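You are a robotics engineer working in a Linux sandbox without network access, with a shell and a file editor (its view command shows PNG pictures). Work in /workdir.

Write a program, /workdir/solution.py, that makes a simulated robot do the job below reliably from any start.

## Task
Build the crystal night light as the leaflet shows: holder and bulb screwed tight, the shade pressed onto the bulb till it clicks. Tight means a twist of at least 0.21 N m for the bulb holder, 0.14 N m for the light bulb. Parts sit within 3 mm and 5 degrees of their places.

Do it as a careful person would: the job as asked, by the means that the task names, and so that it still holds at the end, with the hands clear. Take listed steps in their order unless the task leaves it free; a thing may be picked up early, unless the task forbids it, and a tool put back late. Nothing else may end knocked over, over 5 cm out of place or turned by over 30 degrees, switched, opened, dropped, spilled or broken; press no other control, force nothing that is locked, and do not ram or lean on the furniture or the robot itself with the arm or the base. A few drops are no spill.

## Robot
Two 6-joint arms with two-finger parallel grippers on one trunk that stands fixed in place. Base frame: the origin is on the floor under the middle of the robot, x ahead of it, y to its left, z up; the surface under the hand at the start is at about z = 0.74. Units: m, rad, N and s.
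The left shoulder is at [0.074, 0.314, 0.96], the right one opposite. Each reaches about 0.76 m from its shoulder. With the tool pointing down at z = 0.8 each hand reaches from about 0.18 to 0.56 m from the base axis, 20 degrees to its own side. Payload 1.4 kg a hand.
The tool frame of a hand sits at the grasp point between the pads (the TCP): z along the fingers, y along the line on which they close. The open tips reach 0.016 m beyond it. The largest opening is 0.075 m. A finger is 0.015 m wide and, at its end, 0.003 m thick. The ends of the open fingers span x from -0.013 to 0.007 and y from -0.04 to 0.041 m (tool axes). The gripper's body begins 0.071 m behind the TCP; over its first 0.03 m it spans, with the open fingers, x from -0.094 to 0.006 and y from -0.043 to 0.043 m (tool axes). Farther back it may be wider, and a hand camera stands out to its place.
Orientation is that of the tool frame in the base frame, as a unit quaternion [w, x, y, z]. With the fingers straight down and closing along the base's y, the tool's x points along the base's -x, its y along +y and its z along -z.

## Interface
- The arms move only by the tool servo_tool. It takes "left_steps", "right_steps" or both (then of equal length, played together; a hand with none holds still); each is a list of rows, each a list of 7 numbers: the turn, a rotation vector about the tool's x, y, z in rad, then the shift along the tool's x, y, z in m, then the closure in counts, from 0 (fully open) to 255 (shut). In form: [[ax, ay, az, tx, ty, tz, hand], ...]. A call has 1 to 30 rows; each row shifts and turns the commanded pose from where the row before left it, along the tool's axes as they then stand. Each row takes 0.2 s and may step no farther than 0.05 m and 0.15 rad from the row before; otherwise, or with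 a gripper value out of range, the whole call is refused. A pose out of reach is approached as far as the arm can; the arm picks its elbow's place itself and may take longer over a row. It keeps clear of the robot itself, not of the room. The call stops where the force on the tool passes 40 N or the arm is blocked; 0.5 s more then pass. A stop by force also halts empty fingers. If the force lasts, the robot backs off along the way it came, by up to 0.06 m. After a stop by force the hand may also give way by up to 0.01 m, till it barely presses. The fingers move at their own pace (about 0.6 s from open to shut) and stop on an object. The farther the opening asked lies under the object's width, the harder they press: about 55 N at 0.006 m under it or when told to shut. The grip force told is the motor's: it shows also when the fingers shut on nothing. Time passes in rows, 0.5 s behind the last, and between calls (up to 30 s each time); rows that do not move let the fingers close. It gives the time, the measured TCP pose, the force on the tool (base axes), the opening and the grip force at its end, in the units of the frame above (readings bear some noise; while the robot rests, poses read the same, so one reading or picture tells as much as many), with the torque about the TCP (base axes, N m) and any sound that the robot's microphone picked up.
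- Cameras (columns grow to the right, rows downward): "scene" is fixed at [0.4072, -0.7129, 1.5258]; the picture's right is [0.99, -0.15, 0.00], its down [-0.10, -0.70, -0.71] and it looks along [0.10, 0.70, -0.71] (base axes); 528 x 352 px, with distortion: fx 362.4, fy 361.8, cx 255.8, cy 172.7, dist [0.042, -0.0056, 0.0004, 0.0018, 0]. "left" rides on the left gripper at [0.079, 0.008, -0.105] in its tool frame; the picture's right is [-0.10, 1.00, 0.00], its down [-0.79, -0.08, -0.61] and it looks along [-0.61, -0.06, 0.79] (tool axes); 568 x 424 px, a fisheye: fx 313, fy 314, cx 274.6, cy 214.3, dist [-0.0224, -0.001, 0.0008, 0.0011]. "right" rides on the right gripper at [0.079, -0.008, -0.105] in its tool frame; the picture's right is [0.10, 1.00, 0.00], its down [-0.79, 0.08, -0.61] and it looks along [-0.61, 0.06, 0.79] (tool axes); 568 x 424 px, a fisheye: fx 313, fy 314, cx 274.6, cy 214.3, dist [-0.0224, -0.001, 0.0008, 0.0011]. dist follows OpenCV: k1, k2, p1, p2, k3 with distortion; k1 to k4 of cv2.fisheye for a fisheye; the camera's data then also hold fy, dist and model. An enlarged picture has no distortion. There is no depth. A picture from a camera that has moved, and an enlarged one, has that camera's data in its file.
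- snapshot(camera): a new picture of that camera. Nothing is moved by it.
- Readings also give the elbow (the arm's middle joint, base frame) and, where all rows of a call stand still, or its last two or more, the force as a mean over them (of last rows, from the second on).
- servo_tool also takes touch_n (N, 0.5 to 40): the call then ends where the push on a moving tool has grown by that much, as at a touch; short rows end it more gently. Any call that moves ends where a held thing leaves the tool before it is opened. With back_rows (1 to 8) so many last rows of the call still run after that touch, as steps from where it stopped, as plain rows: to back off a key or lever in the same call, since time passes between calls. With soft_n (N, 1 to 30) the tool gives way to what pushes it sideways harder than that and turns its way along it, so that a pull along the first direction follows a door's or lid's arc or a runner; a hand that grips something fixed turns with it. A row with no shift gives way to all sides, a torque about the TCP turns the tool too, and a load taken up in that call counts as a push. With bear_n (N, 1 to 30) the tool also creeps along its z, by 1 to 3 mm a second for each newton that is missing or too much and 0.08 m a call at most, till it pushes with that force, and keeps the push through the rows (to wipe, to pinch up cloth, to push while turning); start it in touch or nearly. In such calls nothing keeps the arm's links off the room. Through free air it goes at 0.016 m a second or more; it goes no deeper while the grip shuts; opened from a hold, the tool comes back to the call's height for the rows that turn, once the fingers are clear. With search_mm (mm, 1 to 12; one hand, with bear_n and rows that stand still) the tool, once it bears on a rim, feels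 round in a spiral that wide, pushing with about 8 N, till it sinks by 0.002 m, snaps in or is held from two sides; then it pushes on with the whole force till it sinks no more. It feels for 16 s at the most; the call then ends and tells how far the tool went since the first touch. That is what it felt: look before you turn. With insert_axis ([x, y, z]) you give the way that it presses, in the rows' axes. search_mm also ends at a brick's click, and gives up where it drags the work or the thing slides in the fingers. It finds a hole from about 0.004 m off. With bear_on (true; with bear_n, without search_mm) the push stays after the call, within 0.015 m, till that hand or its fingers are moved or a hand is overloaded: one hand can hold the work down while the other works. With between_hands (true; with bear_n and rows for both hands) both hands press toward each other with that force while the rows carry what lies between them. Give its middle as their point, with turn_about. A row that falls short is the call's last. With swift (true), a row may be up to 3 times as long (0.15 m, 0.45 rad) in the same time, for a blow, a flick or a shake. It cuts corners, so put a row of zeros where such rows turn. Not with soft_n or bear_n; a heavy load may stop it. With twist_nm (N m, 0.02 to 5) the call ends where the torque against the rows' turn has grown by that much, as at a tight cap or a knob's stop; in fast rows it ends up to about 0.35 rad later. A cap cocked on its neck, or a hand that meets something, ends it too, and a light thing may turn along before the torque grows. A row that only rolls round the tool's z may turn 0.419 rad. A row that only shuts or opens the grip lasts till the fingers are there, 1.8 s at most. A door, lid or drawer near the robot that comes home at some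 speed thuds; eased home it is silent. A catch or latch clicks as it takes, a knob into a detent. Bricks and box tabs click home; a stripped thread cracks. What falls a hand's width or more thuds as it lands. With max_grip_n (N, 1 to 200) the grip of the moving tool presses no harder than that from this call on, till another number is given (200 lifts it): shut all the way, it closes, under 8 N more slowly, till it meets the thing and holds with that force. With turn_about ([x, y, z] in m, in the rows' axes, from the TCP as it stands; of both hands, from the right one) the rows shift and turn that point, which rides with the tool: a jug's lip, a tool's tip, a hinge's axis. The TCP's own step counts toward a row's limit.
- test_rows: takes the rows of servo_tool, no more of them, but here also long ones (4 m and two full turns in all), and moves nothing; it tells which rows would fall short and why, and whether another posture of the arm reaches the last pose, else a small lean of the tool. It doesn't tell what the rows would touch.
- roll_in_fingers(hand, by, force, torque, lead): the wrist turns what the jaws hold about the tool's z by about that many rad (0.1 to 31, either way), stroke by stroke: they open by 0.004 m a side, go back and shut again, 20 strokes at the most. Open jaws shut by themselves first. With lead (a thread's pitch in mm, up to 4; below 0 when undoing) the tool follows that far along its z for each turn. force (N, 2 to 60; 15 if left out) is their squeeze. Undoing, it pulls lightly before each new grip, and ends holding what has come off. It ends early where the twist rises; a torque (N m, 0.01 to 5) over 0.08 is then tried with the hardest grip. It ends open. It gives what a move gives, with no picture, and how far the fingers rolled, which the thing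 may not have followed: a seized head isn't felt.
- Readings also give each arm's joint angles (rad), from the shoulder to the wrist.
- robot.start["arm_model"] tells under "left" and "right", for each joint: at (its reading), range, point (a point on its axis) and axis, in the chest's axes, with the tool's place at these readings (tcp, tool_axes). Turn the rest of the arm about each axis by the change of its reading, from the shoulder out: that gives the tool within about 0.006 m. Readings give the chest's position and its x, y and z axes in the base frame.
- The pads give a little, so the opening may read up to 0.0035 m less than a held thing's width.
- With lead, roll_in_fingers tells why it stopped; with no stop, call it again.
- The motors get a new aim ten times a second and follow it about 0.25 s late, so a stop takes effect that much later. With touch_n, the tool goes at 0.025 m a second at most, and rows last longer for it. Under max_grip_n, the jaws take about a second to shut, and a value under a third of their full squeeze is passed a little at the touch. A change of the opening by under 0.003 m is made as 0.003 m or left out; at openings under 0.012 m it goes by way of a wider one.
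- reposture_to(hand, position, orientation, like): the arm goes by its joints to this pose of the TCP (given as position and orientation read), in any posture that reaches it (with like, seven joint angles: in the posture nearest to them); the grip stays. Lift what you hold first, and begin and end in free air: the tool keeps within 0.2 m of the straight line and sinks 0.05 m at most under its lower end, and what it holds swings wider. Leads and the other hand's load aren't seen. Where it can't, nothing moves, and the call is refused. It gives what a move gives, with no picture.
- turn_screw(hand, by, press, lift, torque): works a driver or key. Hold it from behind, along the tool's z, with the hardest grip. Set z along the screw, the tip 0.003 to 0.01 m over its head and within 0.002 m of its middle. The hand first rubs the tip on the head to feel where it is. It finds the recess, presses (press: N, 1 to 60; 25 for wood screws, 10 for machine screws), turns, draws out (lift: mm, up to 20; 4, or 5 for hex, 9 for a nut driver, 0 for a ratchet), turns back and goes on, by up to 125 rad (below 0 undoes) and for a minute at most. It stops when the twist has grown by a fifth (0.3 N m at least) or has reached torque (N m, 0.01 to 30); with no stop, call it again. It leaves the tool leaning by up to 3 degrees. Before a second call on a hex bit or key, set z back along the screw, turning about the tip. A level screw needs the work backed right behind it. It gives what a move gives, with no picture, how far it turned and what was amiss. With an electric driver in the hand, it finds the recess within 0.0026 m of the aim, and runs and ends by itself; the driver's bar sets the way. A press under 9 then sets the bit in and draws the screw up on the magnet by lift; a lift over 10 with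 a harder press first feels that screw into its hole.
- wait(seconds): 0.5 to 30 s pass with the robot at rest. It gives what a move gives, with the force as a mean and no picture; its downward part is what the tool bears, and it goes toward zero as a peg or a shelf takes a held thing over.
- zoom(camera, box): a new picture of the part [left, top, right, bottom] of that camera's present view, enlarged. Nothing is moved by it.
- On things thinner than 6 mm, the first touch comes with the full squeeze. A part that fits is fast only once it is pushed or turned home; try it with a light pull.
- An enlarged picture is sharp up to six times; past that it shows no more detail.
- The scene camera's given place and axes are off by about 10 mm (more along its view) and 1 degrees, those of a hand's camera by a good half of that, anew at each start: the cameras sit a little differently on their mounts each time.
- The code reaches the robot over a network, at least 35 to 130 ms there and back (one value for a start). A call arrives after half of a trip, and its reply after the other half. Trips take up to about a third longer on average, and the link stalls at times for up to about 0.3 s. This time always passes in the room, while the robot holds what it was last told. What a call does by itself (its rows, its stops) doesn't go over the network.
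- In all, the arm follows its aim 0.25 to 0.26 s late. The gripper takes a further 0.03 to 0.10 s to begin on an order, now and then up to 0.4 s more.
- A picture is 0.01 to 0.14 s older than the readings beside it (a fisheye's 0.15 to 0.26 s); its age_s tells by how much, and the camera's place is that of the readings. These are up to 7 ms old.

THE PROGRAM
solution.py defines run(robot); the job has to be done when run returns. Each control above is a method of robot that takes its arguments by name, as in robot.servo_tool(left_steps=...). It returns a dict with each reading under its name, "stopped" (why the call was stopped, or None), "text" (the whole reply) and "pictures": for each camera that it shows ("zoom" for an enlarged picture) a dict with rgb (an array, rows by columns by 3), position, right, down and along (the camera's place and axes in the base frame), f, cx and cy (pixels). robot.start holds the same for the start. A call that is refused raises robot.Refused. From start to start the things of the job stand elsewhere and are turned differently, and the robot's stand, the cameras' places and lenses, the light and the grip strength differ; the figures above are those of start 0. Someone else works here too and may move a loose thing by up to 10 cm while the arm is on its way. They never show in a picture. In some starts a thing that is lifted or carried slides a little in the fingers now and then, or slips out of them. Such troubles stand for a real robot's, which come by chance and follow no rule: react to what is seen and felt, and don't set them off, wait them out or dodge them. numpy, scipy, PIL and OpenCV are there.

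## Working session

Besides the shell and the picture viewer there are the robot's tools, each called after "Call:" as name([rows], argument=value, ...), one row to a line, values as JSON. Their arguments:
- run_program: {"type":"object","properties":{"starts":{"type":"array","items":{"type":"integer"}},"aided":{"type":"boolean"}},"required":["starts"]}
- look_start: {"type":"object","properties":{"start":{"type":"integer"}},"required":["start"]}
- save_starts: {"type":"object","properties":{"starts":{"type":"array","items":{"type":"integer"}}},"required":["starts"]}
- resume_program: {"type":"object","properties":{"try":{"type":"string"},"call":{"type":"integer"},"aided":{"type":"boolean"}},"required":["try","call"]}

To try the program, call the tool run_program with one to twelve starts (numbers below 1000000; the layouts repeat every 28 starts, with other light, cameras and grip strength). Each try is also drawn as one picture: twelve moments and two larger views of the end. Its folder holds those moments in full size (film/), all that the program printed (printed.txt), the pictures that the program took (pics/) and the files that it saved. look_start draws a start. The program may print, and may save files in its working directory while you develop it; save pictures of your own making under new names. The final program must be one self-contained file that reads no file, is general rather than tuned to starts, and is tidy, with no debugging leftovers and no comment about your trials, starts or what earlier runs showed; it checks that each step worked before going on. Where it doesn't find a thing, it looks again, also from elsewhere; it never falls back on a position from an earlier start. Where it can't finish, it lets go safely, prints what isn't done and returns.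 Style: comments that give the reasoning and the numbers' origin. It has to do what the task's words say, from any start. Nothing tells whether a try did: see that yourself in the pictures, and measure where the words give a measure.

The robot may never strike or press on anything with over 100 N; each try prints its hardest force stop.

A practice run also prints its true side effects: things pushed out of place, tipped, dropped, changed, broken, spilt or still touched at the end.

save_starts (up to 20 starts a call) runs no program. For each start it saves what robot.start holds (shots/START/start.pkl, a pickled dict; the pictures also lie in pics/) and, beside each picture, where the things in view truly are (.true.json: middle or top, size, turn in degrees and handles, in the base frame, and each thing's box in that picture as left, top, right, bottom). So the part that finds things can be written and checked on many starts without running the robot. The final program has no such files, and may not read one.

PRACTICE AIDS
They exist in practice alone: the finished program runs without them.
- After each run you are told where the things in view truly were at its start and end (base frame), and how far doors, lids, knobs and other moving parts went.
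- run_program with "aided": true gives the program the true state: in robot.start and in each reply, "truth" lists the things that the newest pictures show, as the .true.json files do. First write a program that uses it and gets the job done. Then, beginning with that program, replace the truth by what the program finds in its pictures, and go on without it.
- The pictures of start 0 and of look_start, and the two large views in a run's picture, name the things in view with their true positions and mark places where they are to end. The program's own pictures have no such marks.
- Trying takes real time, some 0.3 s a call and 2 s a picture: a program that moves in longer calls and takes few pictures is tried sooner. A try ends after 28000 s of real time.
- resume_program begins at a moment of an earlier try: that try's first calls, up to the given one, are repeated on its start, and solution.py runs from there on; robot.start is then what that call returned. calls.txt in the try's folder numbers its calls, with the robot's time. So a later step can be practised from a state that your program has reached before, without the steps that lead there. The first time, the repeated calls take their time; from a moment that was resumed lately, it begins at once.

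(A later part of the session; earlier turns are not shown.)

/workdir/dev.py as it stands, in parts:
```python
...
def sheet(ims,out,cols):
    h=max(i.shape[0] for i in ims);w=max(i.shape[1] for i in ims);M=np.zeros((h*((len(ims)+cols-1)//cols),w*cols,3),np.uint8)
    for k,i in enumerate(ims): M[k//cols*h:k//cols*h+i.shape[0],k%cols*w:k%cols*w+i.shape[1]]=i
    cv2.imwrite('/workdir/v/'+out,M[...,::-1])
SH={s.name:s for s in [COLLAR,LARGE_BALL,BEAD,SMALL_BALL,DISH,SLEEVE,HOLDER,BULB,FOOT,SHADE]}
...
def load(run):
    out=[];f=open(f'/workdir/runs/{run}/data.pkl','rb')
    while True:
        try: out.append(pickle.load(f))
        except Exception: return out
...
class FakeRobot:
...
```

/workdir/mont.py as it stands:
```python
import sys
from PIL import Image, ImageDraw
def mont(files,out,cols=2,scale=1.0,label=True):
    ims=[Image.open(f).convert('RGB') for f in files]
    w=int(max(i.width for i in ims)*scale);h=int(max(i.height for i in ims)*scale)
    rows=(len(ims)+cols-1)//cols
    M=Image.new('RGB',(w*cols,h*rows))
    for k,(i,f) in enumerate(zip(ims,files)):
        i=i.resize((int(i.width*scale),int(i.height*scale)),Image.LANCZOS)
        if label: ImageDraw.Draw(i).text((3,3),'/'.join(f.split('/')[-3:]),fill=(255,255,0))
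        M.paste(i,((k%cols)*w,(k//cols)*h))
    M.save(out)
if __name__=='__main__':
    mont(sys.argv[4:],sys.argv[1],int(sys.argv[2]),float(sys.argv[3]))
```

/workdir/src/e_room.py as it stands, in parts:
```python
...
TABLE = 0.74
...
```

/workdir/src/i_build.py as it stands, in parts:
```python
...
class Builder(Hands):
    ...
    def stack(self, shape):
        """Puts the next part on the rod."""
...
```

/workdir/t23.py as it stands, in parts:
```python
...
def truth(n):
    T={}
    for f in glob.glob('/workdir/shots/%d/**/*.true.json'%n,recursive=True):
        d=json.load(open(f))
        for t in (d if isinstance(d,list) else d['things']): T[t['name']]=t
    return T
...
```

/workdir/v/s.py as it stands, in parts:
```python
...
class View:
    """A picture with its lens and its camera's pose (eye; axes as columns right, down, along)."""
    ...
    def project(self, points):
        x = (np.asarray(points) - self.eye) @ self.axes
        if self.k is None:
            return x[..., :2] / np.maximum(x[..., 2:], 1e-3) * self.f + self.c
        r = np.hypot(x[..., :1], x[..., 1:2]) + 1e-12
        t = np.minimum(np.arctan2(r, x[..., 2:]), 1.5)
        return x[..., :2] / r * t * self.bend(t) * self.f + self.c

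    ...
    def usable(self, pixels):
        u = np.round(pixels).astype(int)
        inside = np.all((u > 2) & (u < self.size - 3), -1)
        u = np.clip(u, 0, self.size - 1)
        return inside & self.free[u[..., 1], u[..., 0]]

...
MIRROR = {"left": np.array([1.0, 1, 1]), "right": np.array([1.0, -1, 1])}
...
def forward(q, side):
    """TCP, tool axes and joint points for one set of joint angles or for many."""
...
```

```bash
cd /workdir; grep -v " new \| tip " runs/039_start88/log.txt | cut -c1-190 | awk '/STEP 8/{p=1} p' | grep -v TRUTH | head -150
```

```text
406 ##### STEP 8 call 350 cpu 38
416 #134 holder 0.85/1.00 inspect [10.1 -5.3 -6.7] 89.66 3.455
416   margin 0.3371 [0.85, 0.51] 89.66
416 === grasp bulb holder right  1.364 (75, np.int64(3)) 14.67
419 #135 holder 0.89/1.00 measure [0.6 0.9 2.7] 0.7447
420 #136 holder 0.89/1.00 measure [ 2.8 -0.8 -1.1] 0.3287
422 #137 holder 0.90/1.00 measure [-0.3  0.2  0.1] 0.2989
423 at grasp 0.8689 1 [ 1.  -0.2 -0.3]
425 gripped 0.0293 13.8
426 #138 holder 0.92/0.94 hold [1.  0.  0.6] 0.4212 [ 6.6  0.  12. ] 75.66 0.3826
426 set_on 75.66 83.79 13.79
432 #139 holder 0.89/0.94 hold [ 0.1 -0.  -0.1] 0.1671 [ 6.6  0.  11.9] 75.66 0.2154
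432 #140 sleeve 0.73/0.54 measure [ 7.8  0.2 -5.6] 4.107
435   step 0.8303
435 #141 holder 0.90/0.94 hold [-0.  0. -0.] 0.02361 [ 6.6  0.  11.9] 75.65 0.2356
435 #142 sleeve 0.87/0.88 measure [-0.6  0.4 -0.3] 1.656
443   step 0.8754
450   step 1.537
452   on [ 2.1  0.2 -0.3]
452 #143 holder 0.85/0.94 hold [-0.1  0.2  0.1] 1.109 [ 6.6  0.2 12. ] 75.49 -0.8618
456   turned True [ 1.8 -1.7 -1.4]
459 #144 holder 0.88/0.98 on lamp [ 1.4 -5.5  3.2]
469 #145 p dish 0.74/0.87 measure [-13.7   2.3   0.4] 0.9492
470 #146 p dish 0.78/0.74 measure [ 1.4 -0.5 -0.1] 0.5533
482 steady 2.729 -38.92
483 steadied 0.0651
483 screw 25 130
488 #147 holder 0.83/1.00 measure [ 6.3 -8.   4.8] 1.625
490 #148 sleeve 0.91/0.62 measure [0.2 3.4 5.3] 1.356
490 #149 holder 0.70/1.00 measure [-0.1 -1.3  0.6] 1.256
490   gap 4.547
  STOP stopped in row 8 (right hand): the torque grew by the amount asked; the commanded pose is now the measured one
497   stroke False 0.12 42.5 [-0.4 -1.8 -3.2] 0.0294 -0.07 0 0 None
499 #150 sleeve 0.83/0.77 measure [-0.2 -0.2 -0.6] 1.396
499 #151 holder 0.70/1.00 measure [ 0.5 -0.5 -0.5] 1.27
499   gap 4.71
510   stroke True 0.12 125.8 [ 1.5 -1.7 -1.2] 0.0294 0.05 -0.07421 0.01 None
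522   stroke True 0.12 125.7 [ 0.3 -0.7 -2. ] 0.0291 0.04 -0.07872 0.02 None
  STOP stopped in row 12 (right hand): the torque grew by the amount asked; the commanded pose is now the measured one
532   stroke False 0.12 66.84 [ 0.5  0.2 -4.3] 0.0295 -0.04 0 -0.03 None
534 #152 sleeve 0.79/0.74 measure [-1.5  0.1 -0.1] 1.362
534 #153 holder 0.71/1.00 measure [ 0.7 -1.6 -1.6] 1.429
534   gap 3.24
535 #154 sleeve 0.90/0.58 measure [-0.3  1.9  0.3] 1.222
535 #155 holder 0.72/1.00 measure [ 0.7 -1.2  0.1] 1.253
535   gap 3.113
  STOP stopped in row 5 (right hand): the torque grew by the amount asked; the commanded pose is now the measured one
541   stroke False 0.12 11.92 [-1.9 -2.9  0.4] 0.0295 -0.05 0 -0.03 None
544 #156 sleeve 0.90/0.63 measure [-0.3  0.6  0.5] 1.309
544 #157 holder 0.76/1.00 measure [-0.  -0.4  0.1] 1.698
544   gap 2.719
555   stroke True 0.12 125 [ 2.6 -0.8 -1. ] 0.0291 0.04 -0.09065 -0.01 None
567   stroke True 0.12 124.7 [ 2.5 -0.8 -1.6] 0.0295 0.04 -0.09263 0 None
580   stroke True 0.12 124.7 [ 1.8 -1.3  0.3] 0.0293 0.07 -0.09494 -0.03 None
583 #158 sleeve 0.80/0.72 measure [-2.8  0.7 -1.3] 1.253
583 #159 holder 0.70/1.00 measure [ 0.5 -1.6 -1.8] 1.314
583   gap 2.285
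592   stroke True 0.12 124.6 [ 4.3 -1.4  0.4] 0.0293 0.05 -0.0957 -0.02 None
604   stroke True 0.12 126.7 [ 3.9 -2.4  0.3] 0.0295 0.07 -0.06105 0.01 None
616   stroke True 0.12 124.7 [ 1.4 -1.2  0.8] 0.0293 0.08 -0.09484 0 None
628   stroke True 0.12 124.6 [ 2.4 -1.4  0.1] 0.0293 0.05 -0.09463 0.02 None
631 #160 sleeve 0.84/0.60 measure [-1.5  1.2 -0.1] 1.414
631 #161 holder 0.69/1.00 measure [ 0.4 -1.7 -2.1] 1.453
631   gap 0.3292
  STOP stopped in row 9 (right hand): the torque grew by the amount asked; the commanded pose is now the measured one
639   stroke False 0.12 50.5 [ 0.6  0.  -1.6] 0.0295 -0.15 0 0.03 None
641 #162 sleeve 0.91/0.53 measure [ 0.2  0.9 -0.2] 1.299
641 #163 holder 0.69/1.00 measure [ 0.4 -1.4 -0.2] 1.297
641   gap 0.3001
643 #164 sleeve 0.90/0.52 measure [-0.9  1.5 -0.3] 1.33
643 #165 holder 0.70/1.00 measure [ 0.6 -1.3 -0.3] 1.187
643   gap 0.334
653   stroke True 0.42 47.56 [-1.6 -1.2 -1. ] 0.0291 0.24 -0.07611 -0.17 None
  STOP stopped in row 5 (right hand): the torque grew by the amount asked; the commanded pose is now the measured one
657   stroke False 0.42 1.476 [-1.2 -0.2 -1.5] 0.0293 -0.09 0 0.08 None
  STOP stopped in row 6 (right hand): the torque grew by the amount asked; the commanded pose is now the measured one
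661   stroke False 0.42 4.857 [-2.  -1.   0.1] 0.0293 -0.02 0 0.01 None
671 ##### STEP 9 call 476 cpu 46
682 #167 t bulb 0.85/1.00 inspect [ 4.2 -1.1 -4.3] 60.27 7.95
682   margin 0.6875 [0.85, 0.16] 60.27
682 === grasp light bulb right  0.1542 (55, np.int64(0)) 5.268
684 #168 t bulb 0.89/1.00 measure [-0.5  2.5  0.9] 2.243
686 #169 t bulb 0.85/1.00 measure [ 3.2  1.  -1. ] 0.3559
687 #170 t bulb 0.84/1.00 measure [-1.3 -0.1  0.2] 0.7172
691 at grasp 0.6702 3 [ 0.4 -0.6 -0.5]
693 gripped 0.0409 10.6
694 #171 t bulb 0.81/0.98 hold [ 0.8 -0.1  0.6] 0.1023 [11.3 -0.1 12.5] 56.77 -0.03591
694 set_on 56.77 82.79 12.79
701 #172 t bulb 0.80/0.97 hold [-0.  -0.   0.2] 0.07472 [11.2 -0.1 12.7] 56.73 -0.1022
701 #173 holder 0.82/0.98 measure [-4.5  2.  -3. ] 2.078
703   step 0.5427
703 #174 t bulb 0.81/0.97 hold [ 0. -0. -0.] 0.07427 [11.3 -0.1 12.7] 56.66 -0.08884
703 #175 holder 0.79/1.00 measure [ 0.5 -0.3  0. ] 2.104
707   step 0.6693
713   step 0.9123
714   on [2.6 0.2 0. ]
714 #176 t bulb 0.74/0.97 hold [-0.2  0.5 -0.3] 1.737 [11.   0.4 12.4] 56.53 -1.82
720   turned True [ 3.4 -1.3  1.6]
722 #177 t bulb 0.77/0.90 on lamp [ 4.8 -5.2  7.9]
732 #178 p dish 0.72/0.92 measure [-9.5  9.   0.8] 0.7799
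734 #179 p dish 0.75/0.77 measure [ 0.2  0.5 -0.9] 0.36
740 steady 0.8538 -39.95
741 steadied 0.0652
741 screw 25 130
747 #180 t bulb 0.75/0.97 measure [  4.6 -13.5   3. ] 1.115
748 #181 holder 0.87/0.84 measure [-0.5  5.1  2.4] 1.586
748 #182 t bulb 0.81/0.91 measure [-0.3 -2.1  0. ] 1.253
748   gap 9.343
  STOP stopped in row 9 (right hand): the torque grew by the amount asked; the commanded pose is now the measured one
756   stroke False 0.12 47.06 [ 0.4 -1.3 -2.5] 0.0407 -0.07 0 0.04 None
758 #183 holder 0.87/0.89 measure [0.6 1.4 0.4] 1.567
758 #184 t bulb 0.81/0.91 measure [ 0.4 -1.6 -0. ] 1.186
758   gap 8.942
  STOP stopped in row 5 (right hand): the torque grew by the amount asked; the commanded pose is now the measured one
764   stroke False 0.12 14.02 [-1.8 -1.8 -0.5] 0.0406 -0.07 0 0.07 None
767 #185 holder 0.86/0.89 measure [-0.3  1.2 -0.3] 1.535
767 #186 t bulb 0.82/0.90 measure [-0.1 -1.7 -0.4] 1.156
767   gap 8.77
778   stroke True 0.12 125.7 [ 3.4 -0.9 -1.6] 0.0398 0.07 -0.07773 -0.03 None
  STOP stopped in row 5 (right hand): the torque grew by the amount asked; the commanded pose is now the measured one
786   stroke False 0.12 9.774 [-1.7  0.   0. ] 0.0405 -0.05 0 0.05 None
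788 #187 holder 0.86/0.89 measure [-0.5  1.6  0.2] 1.579
788 #188 t bulb 0.80/0.90 measure [ 0.2 -1.6 -1.1] 1.191
788   gap 7.519
790 #189 holder 0.87/0.88 measure [-0.3  1.7 -0.2] 1.557
790 #190 t bulb 0.82/0.90 measure [ 0.2 -1.6 -0.3] 1.253
790   gap 7.448
802   stroke True 0.12 124 [ 5.  -1.5 -2.8] 0.0392 0.06 -0.104 0.02 None
  STOP stopped in row 5 (right hand): the torque grew by the amount asked; the commanded pose is now the measured one
809   stroke False 0.12 7.514 [-2.8  1.5 -0.9] 0.0407 -0.05 0 0.08 None
812 #191 holder 0.87/0.89 measure [-0.   1.5 -0.1] 1.532
812 #192 t bulb 0.82/0.89 measure [-0.  -1.7 -1. ] 1.235
812   gap 6.572
817 TROUBLE the light bulb jams on its thread
832 #193 p dish 0.71/0.92 measure [-5.4 10.4  0.1] 0.9526
834 #194 p dish 0.79/0.71 measure [ 0.7  0.1 -0.5] 0.4275
837 steady 0.6883 -40.52
838 steadied 0.0652
838 screw 25 130
844 #195 t bulb 0.77/0.94 measure [  2.7 -11.4   0.1] 1.394
845 #196 holder 0.88/0.79 measure [3.  4.3 0.6] 1.729
845 #197 t bulb 0.79/0.88 measure [-0.7 -2.6 -0.2] 1.218
845   gap 5.938
  STOP stopped in row 5 (right hand): the torque grew by the amount asked; the commanded pose is now the measured one
851   stroke False 0.12 15.31 [ 0.4 -4.3 -4.7] 0.04 -0.05 0 0.01 None
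854 #198 holder 0.87/0.88 measure [-0.1  0.5 -0.4] 1.511
854 #199 t bulb 0.81/0.89 measure [ 0.1 -1.5  0. ] 1.195
854   gap 6.334
865   stroke True 0.12 126.6 [ 3.2 -0.6 -0.7] 0.0406 0.03 -0.06372 -0.05 None
877   stroke True 0.12 125.9 [ 4.2 -1.2 -1.1] 0.0393 0 -0.07256 0.01 None
```

```bash
cd /workdir && grep -v " new \| tip \|measure\|STOP stopped in row.*torque" runs/039_start88/log.txt | cut -c1-170 | awk '$1>877 && $1<2000' | tail -n +1 | grep -v "^  " | head -100
```

```text
889   stroke True 0.12 126.1 [ 3.8 -1.6 -1.5] 0.0409 0.06 -0.07075 -0.02 None
889    TRUTH t foot [331   8 838] t0 y58; t bulb [331   8 982] t0 y78;
892   gap 3.362
904   stroke True 0.12 126.2 [ 3.6 -0.7 -0.3] 0.0398 0.05 -0.07136 0.02 None
904    TRUTH t foot [332   8 838] t0 y58; t bulb [331   8 981] t0 y-51;
916   stroke False 0.12 120.9 [ 3.8 -1.4 -1.6] 0.0405 -0.2 0 0.07 None
916    TRUTH t foot [332   8 838] t0 y58; t bulb [332   8 980] t0 y-177;
919   gap 1.419
921   gap 1.261
926   stroke False 0.32 0.8503 [-0.2  0.6 -0.7] 0.0396 -0.04 0 0.01 None
926    TRUTH t foot [331   7 838] t0 y57; t bulb [331   7 980] t0 y180;
930   stroke False 0.32 4.548 [-0.8 -1.4 -1.7] 0.0399 -0.02 0 -0.01 None
930    TRUTH t foot [331   7 838] t0 y57; t bulb [331   7 980] t0 y175;
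940 ##### STEP 10 call 621 cpu 54
954 #207 pshade 0.79/1.00 inspect [-5.9 -3.6  0.9] 0.3743 0.8002
954   margin 0.6877 [0.79, 0.1] 0.3743
954 === grasp small lampshade right  2.195 (40, np.int64(2)) 40
954    TRUTH pshade [ 399 -266  795] t0 y106;
968 at grasp 2.635 8 [-1.7 -0.5 -2.2]
970 gripped 0.0139 26.4
971 #211 pshade 0.85/0.97 hold [1.5 0.3 1.1] 0.657 [23.5  0.3 42.4] 38.49 -0.5176
983 #212 pshade 0.81/0.97 hold [-0.   0.  -0.3] 0.2497 [23.5  0.3 42.1] 38.29 -0.3673
983 #214 pshade 0.79/1.00 shade [ 0.7  6.9 71.2] [-0.4  1.2]
983    TRUTH t bulb [331   7 980] t0 y175; pshade [ 332   14 1077] t1 y124;
985 #215 pshade 0.82/0.97 hold [ 0.  -0.1  0.1] 0.06515 [23.5  0.3 42.2] 38.34 -0.3299
985 #217 pshade 0.75/1.00 shade [-0.2 -3.1 34.6] [-0.5  1.6]
985    TRUTH t bulb [331   7 980] t0 y175; pshade [ 331    5 1040] t1 y124;
992 #218 pshade 0.83/0.97 hold [-0. -0. -0.] 0.05348 [23.5  0.3 42.2] 38.33 -0.2786
992 #220 pshade 0.84/1.00 shade [-0.5 -1.9  8.4] [-0.3  1.5]
992    TRUTH t bulb [331   7 980] t0 y175; pshade [ 330    6 1014] t1 y124;
994   lower 0.008 [-0.8 -0.   1.1]
997   lower 0.006 [-0.9 -0.4 -0.9]
997   lower 0.004 [-0.9 -0.4  1.1]
1000   lower 0.002 [-0.6 -0.4  1.2]
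1004   lower 0 [0.2 0.7 1.6]
1009   lower -0.002 [ 0.2 -0.4  3.3]
1009    TRUTH t bulb [331   8 980] t0 y175; pshade [ 332    8 1007] t0 y123;
1012   press 2 True [-0.1 -0.2 -0.1] [-0.8  0.7 -0.1] [-0.9, -1.3, 2.8] 
1013   press 4 True [ 0.1 -0.5 -0.1] [-0.3  0.4 -0. ] [-0.6, -1.1, 2.9] 
1015   press 6.375 True [ 0.4 -0.2  0.1] [-0.1  0.2 -0. ] [-0.9, -2.2, 4.8] 
1016   press 8.75 True [ 0.2 -0.4  0.3] [ 0.2 -0.  -0. ] [-1.9, -1.4, 8.0] 
1018   press 11.12 True [-0.3 -1.1 -2. ] [ 1.  -0.6 -0. ] [-1.2, -2.4, 10.9] snap
1018    TRUTH t bulb [331   8 980] t0 y175; pshade [ 331    7 1006] t2 y124;
1023 #221 pshade 0.87/1.00 on lamp [ 0.7 -1.   2.2]
1024 #223 pshade 0.85/1.00 shade [-3.9  9.4  2.3] [0.  0.3]
1024    TRUTH t bulb [331   7 980] t0 y175; pshade [ 331    7 1006] t0 y124;
1024 TROUBLE the shade is not square on the bulb
1024 press again right 0 26
1037    TRUTH t bulb [331   7 980] t0 y175; pshade [ 331    7 1006] t0 y124;
1050 #227 pshade 0.83/1.00 shade [-0.2  0.4  0.1] [0.  0.4]
1050    TRUTH t bulb [331   7 980] t0 y175; pshade [ 331    7 1006] t0 y124;
1055 END ['t foot', 'collar', 'l ball', 's bead', 'l ball', 'p dish', 'sleeve', 'holder', 't bulb', 'pshade'] cpu 59
```

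```bash
cd /workdir && for s in 84 85 86 88 89 93; do echo "== $s"; grep "TROUBLE\|STEP\|SET ASIDE\|LOCATE\|HEARD\|STOP\|shift" runs/039_start$s/log.txt | grep -v "torque grew" | sed 's/##### //; s/call.*//' | cut -c1-90 | tr '\n' '|' | cut -c1-1800; echo; done
```

```text
== 84
0 STEP 0 |29 STEP 1 |60 STEP 2 |129 STEP 3 |170 STEP 4 |176 === grasp brass bead left shift 1.549 (5, np.int64(3)) 35.73|247 STEP 5 |254 === grasp small crystal ball left shift 0.2605 (-15, np.int64(0)) 42.7|316 STEP 6 |358 STEP 7 |396 STEP 8 |641 STEP 9 |652 === grasp light bulb right shift 2.448 (-75, np.int64(0)) 3.69|671 TROUBLE the light bulb has turned in the fingers|671 SET ASIDE light bulb|673 TROUBLE the light bulb has turned in the fingers|673 SET ASIDE light bulb|675 TROUBLE the light bulb has turned in the fingers|675 SET ASIDE light bulb|676 TROUBLE the light bulb has turned in the fingers|676 SET ASIDE light bulb|692 === grasp light bulb right shift 2.448 (-75, np.int64(0)) 3.953|712 TROUBLE the light bulb has turned in the fingers|712 SET ASIDE light bulb|714 TROUBLE the light bulb has turned in the fingers|714 SET ASIDE light bulb|728 === grasp light bulb right shift 2.448 (-80, np.int64(0)) 7.538|740 TROUBLE the light bulb has turned in the fingers|740 SET ASIDE light bulb|743 TROUBLE the light bulb has turned in the fingers|743 SET ASIDE light bulb|745 TROUBLE the light bulb has turned in the fingers|745 SET ASIDE light bulb|745 TROUBLE there is no place to put the light bulb down|745 SET ASIDE light bulb|745 TROUBLE there is no place to put the light bulb down|745 SET ASIDE light bulb|745 TROUBLE there is no place to put the light bulb down|745 SET ASIDE light bulb|745 TROUBLE there is no place to put the light bulb down|745 SET ASIDE light bulb|745 TROUBLE there is no place to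 put the light bulb down|

== 85
0 STEP 0 |30 STEP 1 |63 STEP 2 |149 STEP 3 |173 TROUBLE the large crystal ball sits badly in the fingers|173 SET ASIDE large crystal ball|221 STEP 4 |267 STEP 5 |311 STEP 6 |  STOP stopped in row 3 (left hand): the arm was blocked; the commanded pose is now the me|364 TROUBLE the left arm was stopped: stopped in row 3 (left hand): the arm was blocked; t|364 SET ASIDE drip dish|364 TROUBLE there is no place to put the drip dish down|364 SET ASIDE drip dish|364 TROUBLE there is no place to put the drip dish down|364 SET ASIDE drip dish|364 TROUBLE there is no place to put the drip dish down|364 SET ASIDE drip dish|364 TROUBLE there is no place to put the drip dish down|364 SET ASIDE drip dish|364 TROUBLE there is no place to put the drip dish down|364 SET ASIDE drip dish|364 TROUBLE there is no place to put the drip dish down|364 SET ASIDE drip dish|364 TROUBLE there is no place to put the drip dish down|364 SET ASIDE drip dish|364 TROUBLE there is no place to put the drip dish down|364 SET ASIDE drip dish|364 TROUBLE there is no place to put the drip dish down|364 SET ASIDE drip dish|364 TROUBLE there is no place to put the drip dish down|364 SET ASIDE drip dish|364 TROUBLE there is no place to put the drip dish down|364 SET ASIDE drip dish|364 TROUBLE there is no place to put the drip dish down|364 SET ASIDE drip dish|364 TROUBLE there is no place to put the drip dish down|

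== 86
0 STEP 0 |31 STEP 1 |62 STEP 2 |131 STEP 3 |180 STEP 4 |229 STEP 5 |270 STEP 6 |320 STEP 7 |357 STEP 8 |650 STEP 9 |712 TROUBLE the light bulb is not where it was|722 LOCATE light bulb|748 === grasp light bulb right shift 2.191 (-45, np.int64(0)) 22.03|760 TROUBLE the light bulb is not squarely between the fingers|770 === grasp light bulb right shift 2.191 (-45, np.int64(0)) 23.1|790 TROUBLE the light bulb is not squarely between the fingers|801 === grasp light bulb right shift 2.191 (-30, np.int64(0)) 42.66|807 TROUBLE the light bulb is not where it was|812 LOCATE light bulb|877 TROUBLE the light bulb can't be found|879 LOCATE light bulb|945 TROUBLE the light bulb can't be found|946 LOCATE light bulb|1012 TROUBLE the light bulb can't be found|

== 88
0 STEP 0 |27 STEP 1 |59 STEP 2 |94 TROUBLE the night light foot is not where it was|94 LOCATE night light foot|167 STEP 3 |224 STEP 4 |264 STEP 5 |312 STEP 6 |361 STEP 7 |406 STEP 8 |671 STEP 9 |817 TROUBLE the light bulb jams on its thread|940 STEP 10 |  HEARD snap|1024 TROUBLE the shade is not square on the bulb|

== 89
0 STEP 0 |31 STEP 1 |64 STEP 2 |143 STEP 3 |151 TROUBLE the large crystal ball is not where it was|151 LOCATE large crystal ball|199 STEP 4 |256 STEP 5 |302 STEP 6 |344 STEP 7 |381 STEP 8 |446 TROUBLE the bulb holder is not where it was|647 STEP 9 |707 TROUBLE the light bulb is not where it was|717 LOCATE light bulb|778 TROUBLE the light bulb can't be found|792 LOCATE light bulb|851 TROUBLE the light bulb can't be found|865 LOCATE light bulb|926 TROUBLE the light bulb can't be found|940 LOCATE light bulb|1000 TROUBLE the light bulb can't be found|1014 LOCATE light bulb|1073 TROUBLE the light bulb can't be found|1087 LOCATE light bulb|1147 TROUBLE the light bulb can't be found|

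== 93
0 STEP 0 |30 STEP 1 |61 STEP 2 |  STOP stopped in row 7 (left hand): the held thing left the tool; the commanded pose is n|116 TROUBLE the bronze collar is not where it was|116 LOCATE bronze collar|174 TROUBLE the bronze collar can't be found|174 LOCATE bronze collar|  STOP stopped in row 9 (left hand): the arm was blocked; the commanded pose is now the me|203 TROUBLE the left arm was stopped: stopped in row 9 (left hand): the arm was blocked; t|203 LOCATE bronze collar|263 TROUBLE the bronze collar can't be found|263 LOCATE bronze collar|  STOP stopped in row 9 (left hand): the arm was blocked; the commanded pose is now the me|293 TROUBLE the left arm was stopped: stopped in row 9 (left hand): the arm was blocked; t|293 LOCATE bronze collar|  STOP stopped in row 9 (left hand): the arm was blocked; the commanded pose is now the me|322 TROUBLE the left arm was stopped: stopped in row 9 (left hand): the arm was blocked; t|322 LOCATE bronze collar|381 TROUBLE the bronze collar can't be found|
```

```bash
cd /workdir && awk '/STEP 2/{p=1} p' runs/039_start93/log.txt | cut -c1-170 | head -70
```

```text
61 ##### STEP 2 call 66 cpu 16
61 === drag left [ 330.9 -131.7  740. ] [ 340. -100.  740.] 0.07 64 2.495 0
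66 #47 t foot 0.81/0.73 measure [-1.4  3.3  8.4] 1.199
69 #48 rod 0.99/1.00 shaft [ 5.8 -5.  90.5]
73   rod gripped 0.0096
75   dragged [ -8.9 -13.7   7.9] [ 7.1 10.9  0. ]
75    TRUTH t foot [ 329 -108  838] t0 y-75;
76   dragged [-5.5 -3.4  7.4] [11.5 13.7  0. ]
76    TRUTH t foot [333 -98 838] t0 y-75;
87 #49 t foot 0.76/0.79 measure [-3.3 -0.  -2.6] 1.227
87    TRUTH t foot [333 -97 838] t0 y-75;
91 #50 l ball 0.47/1.00 new [429.7 233.4 814.3] 3.828 49.76 0.6726 0.8304
93 #52 collar 0.90/1.00 inspect [-2.8  1.2  5.3] 0.7691 1.252
93   margin 0.1491 [0.9, 0.75] 0.7691
93 === grasp bronze collar left  1.126 (40, np.int64(2)) 40
93    TRUTH collar [461 168 754] t0 y0;
96 #53 collar 0.93/1.00 measure [ 0.7 -0.4  1.6] 0.6719
98 #54 collar 0.94/1.00 measure [-0.2 -0.3  0.3] 0.1686
100 #55 collar 0.93/1.00 measure [-0.8  0.1  0. ] 0.09843
109 at grasp 1.753 8 [ 1.7 -1.1  0.9]
111 gripped 0.0328 10.3
113 #56 collar 0.95/0.91 hold [ 3.2 -0.1  0. ] 0.1813 [ 4.6 -0.1  9.8] 40.96 -0.008106
113 way 0.1932 0 0.002
  STOP stopped in row 7 (left hand): the held thing left the tool; the commanded pose is now the measured one
116 TROUBLE the bronze collar is not where it was
116 LOCATE bronze collar
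133 #63 collar 0.32/1.00 new [348.8 -68.3 742. ] 24.94 -14.62 0.6262 0.56
158 #73 collar 0.34/1.00 new [725.1 -14.2 740.3] 175.4 -10.65 0.6473 0.56
166 #77 collar 0.47/1.00 new [724.2 -30.1 744.9] 85.59 -16.51 0.6084 0.56
174 TROUBLE the bronze collar can't be found
174 LOCATE bronze collar
183 #84 collar 0.36/1.00 new [368.6 -80.6 737.1] 94.09 -24.04 0.7125 0.56
  STOP stopped in row 9 (left hand): the arm was blocked; the commanded pose is now the measured one
203 TROUBLE the left arm was stopped: stopped in row 9 (left hand): the arm was blocked; the commanded pose is now the measured one
203 LOCATE bronze collar
211 #95 collar 0.35/1.00 new [368.6 -81.1 737. ] 94.38 -24.15 0.694 0.56
237 #105 collar 0.35/1.00 new [448.8  58.  738.1] 90.71 -18.43 0.5754 0.56
244 #109 collar 0.29/1.00 new [ 288.2 -110.5  750.7] 89.55 -10.35 0.5852 0.56
248 #111 collar 0.35/1.00 new [725.6 -13.2 742.7] 2.671 -8.076 0.6502 0.56
248 #112 collar 0.38/1.00 new [702.1 102.4 739.3] 92.16 -21.79 0.5611 0.56
256 #116 collar 0.47/1.00 new [708.2 -33.7 758.9] 26.84 1.897 0.606 0.56
263 TROUBLE the bronze collar can't be found
263 LOCATE bronze collar
273 #123 collar 0.37/0.65 new [364.9 -87.6 744.7] 90.47 -16.33 0.693 0.56
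  STOP stopped in row 9 (left hand): the arm was blocked; the commanded pose is now the measured one
293 TROUBLE the left arm was stopped: stopped in row 9 (left hand): the arm was blocked; the commanded pose is now the measured one
293 LOCATE bronze collar
  STOP stopped in row 9 (left hand): the arm was blocked; the commanded pose is now the measured one
322 TROUBLE the left arm was stopped: stopped in row 9 (left hand): the arm was blocked; the commanded pose is now the measured one
322 LOCATE bronze collar
330 #144 collar 0.35/1.00 new [370.9 -82.2 739.1] 88.15 -22.11 0.6916 0.56
366 #158 collar 0.33/1.00 new [716.4 -21.4 757.4] 88.33 -3.801 0.641 0.56
373 #162 collar 0.47/1.00 new [708.8 -34.2 758.2] 27.04 1.094 0.6057 0.56
381 TROUBLE the bronze collar can't be found
382 END ['t foot'] cpu 36
```

View /workdir/runs/039_start93/film.png

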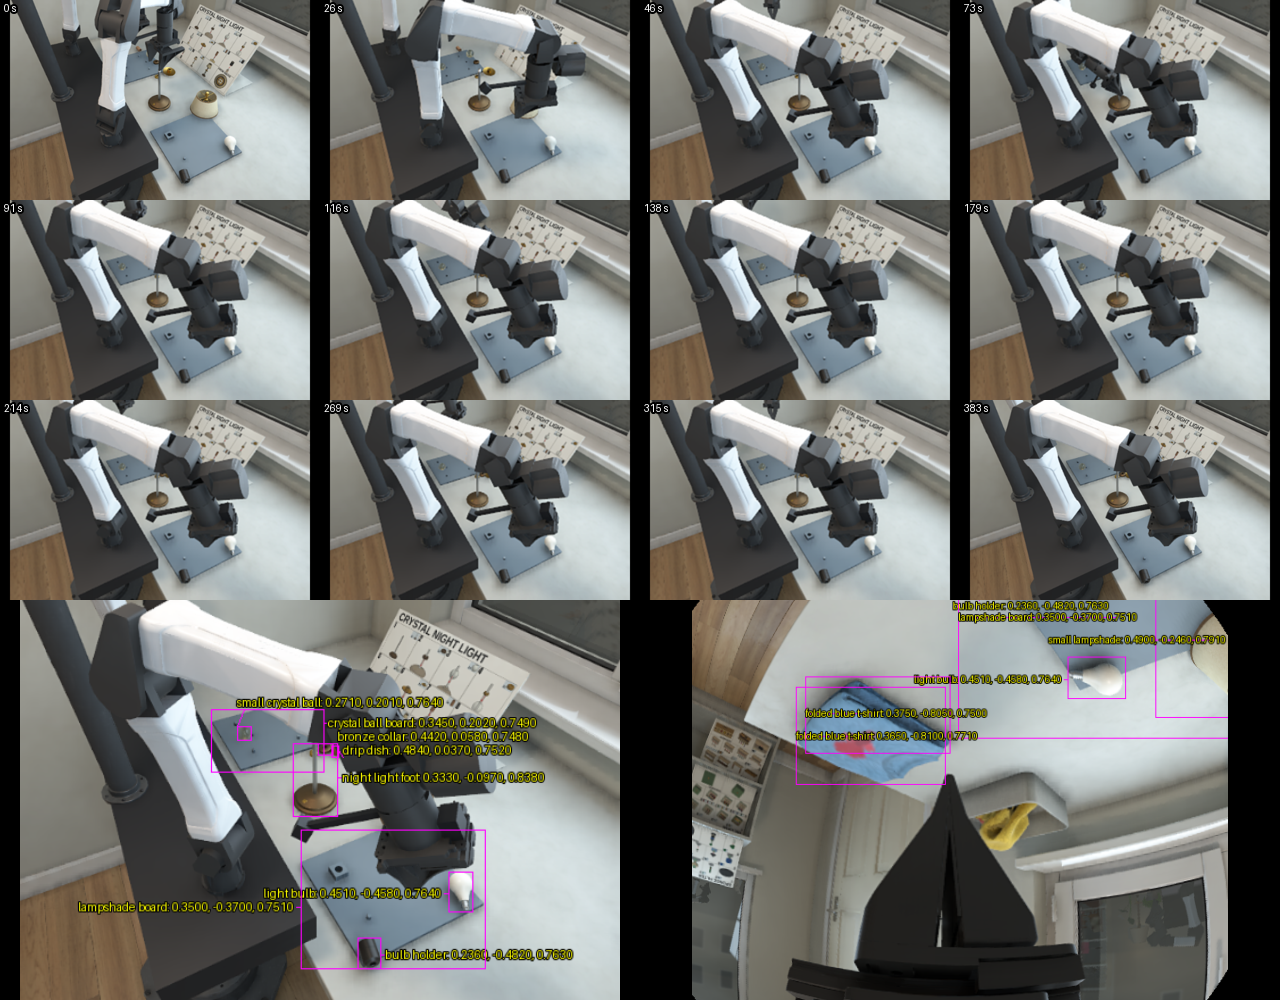

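```bash
cd /workdir && cat > tl.py <<'E'
# usage: tl.py run n1 n2 ... [-r] : montage of debug pictures
import sys,subprocess
run=sys.argv[1];ns=sys.argv[2:]
cols=min(4,len(ns));subprocess.run(['python3','mont.py','v/a.png',str(cols),str(min(1,1400/cols/568))]+['runs/%s/d%03d.jpg'%(run,int(n)) for n in ns])
E
python3 tl.py 039_start93 57 58 59 60 61 62 104 105; python3 -c "
from dev import *
M=pickle.load(open('runs/039_start93/moves.pkl','rb'))
for i,m in enumerate(M):
    if not m['ok']:
        for k in M[i-1:i+2]: print(k['side'],'%.0f'%k['t'],k['ok'],k['n'],'q0',k['q0'],'q',k['q'],forward(k['q'],k['side'])[0],k['F'])
        print()
" | head -30
```

```text
left 113 True 4 q0 [ 0.43  0.57  2.19 -0.25  1.94  0.49] q [ 0.42  0.44  2.16 -0.08  1.92  0.49] [0.46 0.16 0.81] [-0.5, -0.8, -2.4]
left 116 False 10 q0 [ 0.42  0.44  2.16 -0.08  1.92  0.49] q [0.75 0.36 1.78 0.31 1.71 0.2 ] [ 0.41 -0.01  0.91] [-0.7, 0.7, 0.3]
left 118 True 6 q0 [0.75 0.36 1.78 0.31 1.71 0.2 ] q [ 0.54  0.06  1.69  1.17  1.51 -0.24] [0.32 0.15 0.99] [-1.0, 0.5, -2.4]

left 201 True 6 q0 [-0.47  0.05  1.78  1.2   1.56 -0.02] q [-0.22  0.52  1.16  1.08  1.58  0.04] [0.5  0.4  0.98] [-2.2, -0.3, -1.1]
left 203 False 7 q0 [-0.22  0.52  1.16  1.08  1.58  0.04] q [-0.76  0.28  1.5   1.17  1.6   0.21] [0.32 0.54 0.98] [-0.6, -1.4, -0.9]
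left 207 True 13 q0 [-0.76  0.28  1.5   1.17  1.6   0.21] q [ 0.52  0.06  1.72  1.15  1.52 -0.26] [0.32 0.15 0.99] [2.1, -1.9, 1.1]

left 291 True 6 q0 [-0.47  0.06  1.77  1.2   1.57 -0.02] q [-0.23  0.53  1.17  1.07  1.58  0.03] [0.5  0.4  0.98] [-3.4, -0.3, -1.6]
left 293 False 7 q0 [-0.23  0.53  1.17  1.07  1.58  0.03] q [-0.76  0.28  1.49  1.17  1.61  0.21] [0.32 0.54 0.98] [-1.3, -0.3, 0.2]
left 297 True 13 q0 [-0.76  0.28  1.49  1.17  1.61  0.21] q [ 0.53  0.06  1.72  1.15  1.52 -0.25] [0.32 0.15 0.99] [1.6, -0.9, 1.7]

left 319 True 6 q0 [-0.46  0.06  1.78  1.19  1.57 -0.02] q [-0.23  0.52  1.18  1.06  1.57  0.03] [0.5  0.4  0.98] [-2.3, -0.3, -1.3]
left 322 False 7 q0 [-0.23  0.52  1.18  1.06  1.57  0.03] q [-0.76  0.28  1.52  1.15  1.6   0.21] [0.32 0.54 0.97] [-0.6, -0.8, 0.6]
left 325 True 13 q0 [-0.76  0.28  1.52  1.15  1.6   0.21] q [ 0.53  0.06  1.72  1.16  1.52 -0.24] [0.32 0.15 0.99] [1.6, -1.5, 1.2]
```

View /workdir/v/a.png

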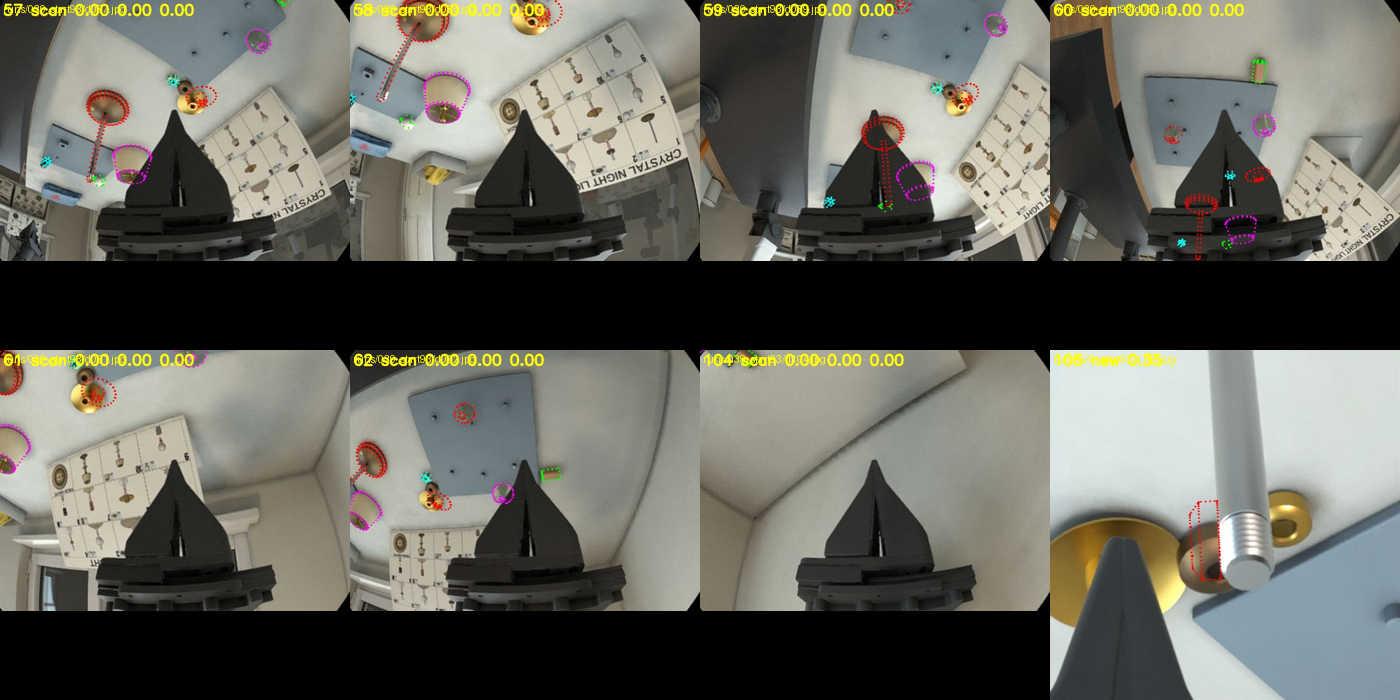

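```bash
cd /workdir && cat > t43.py <<'E'
from t23 import *
G=np.stack(np.meshgrid(np.arange(1.0,0.05,-.005),np.arange(1.0,-1.0,-.005),[TABLE],indexing='ij'),-1)[:,:,0]
ims=[]
for n in range(20):
    st=FakeRobot(n).start;out=np.zeros(G.shape,np.uint8)
    for k in ('scene','left','right'):
        v=View(st['pictures'][k]);u=v.project(G);ok=v.usable(u)&((G-v.eye)@v.axes[:,2]>0.05)
        im=cv2.remap(v.rgb,u.astype(np.float32),None,cv2.INTER_LINEAR).astype(np.uint8)
        if k!='scene': ok&=(G[...,1]*MIRROR[k][1]>.35)&(im.max(2)>70)
        out[ok]=im[ok]
    for y in (.6,-.6): out[::4,int((1-y)/.005)]=(255,0,0)
    for y in (.7,-.7): out[::8,int((1-y)/.005)]=(255,255,0)
    out[int((1-.7)/.005),::6]=(255,0,0)
    cv2.putText(out,str(n),(3,14),0,.5,(0,255,255),1);ims.append(out[:,25:-25])
    T=truth(n);print(n,[(k[-8:],t['centre'],t['size'],t['yaw']) for k,t in T.items() if k not in SH and 'board' not in k])
sheet(ims,'a.png',4)
E
python3 t43.py | cut -c1-200
```

```text
0 [(' t-shirt', [0.475, -0.756, 0.75], [0.189, 0.229, 0.021], -91.0)]
1 []
2 [(' t-shirt', [0.425, -0.655, 0.75], [0.189, 0.229, 0.021], -91.0)]
3 []
4 [(' t-shirt', [0.375, -0.655, 0.75], [0.189, 0.229, 0.021], -91.0), (' leaflet', [0.697, 0.148, 0.873], [0.42, 0.193, 0.265], -77.0)]
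5 [(' t-shirt', [0.425, -0.656, 0.75], [0.189, 0.229, 0.021], -91.0)]
6 [(' t-shirt', [0.375, -0.655, 0.75], [0.189, 0.229, 0.021], -91.0), (' leaflet', [0.689, 0.156, 0.873], [0.42, 0.193, 0.265], -74.0)]
7 []
8 []
9 [(' t-shirt', [0.375, -0.805, 0.75], [0.189, 0.229, 0.021], -91.0), (' leaflet', [0.703, -0.006, 0.873], [0.42, 0.193, 0.265], -87.0)]
10 []
11 []
12 [(' t-shirt', [0.475, -0.706, 0.75], [0.189, 0.229, 0.021], -91.0)]
13 []
14 [(' t-shirt', [0.425, -0.755, 0.75], [0.189, 0.229, 0.021], -91.0)]
15 [(' t-shirt', [0.475, -0.755, 0.75], [0.189, 0.229, 0.021], -91.0)]
16 [(' t-shirt', [0.375, -0.706, 0.75], [0.189, 0.229, 0.021], -91.0)]
17 []
18 [(' leaflet', [0.711, -0.081, 0.873], [0.42, 0.193, 0.265], -102.0)]
19 [(' t-shirt', [0.425, -0.655, 0.75], [0.189, 0.229, 0.021], -91.0)]
```

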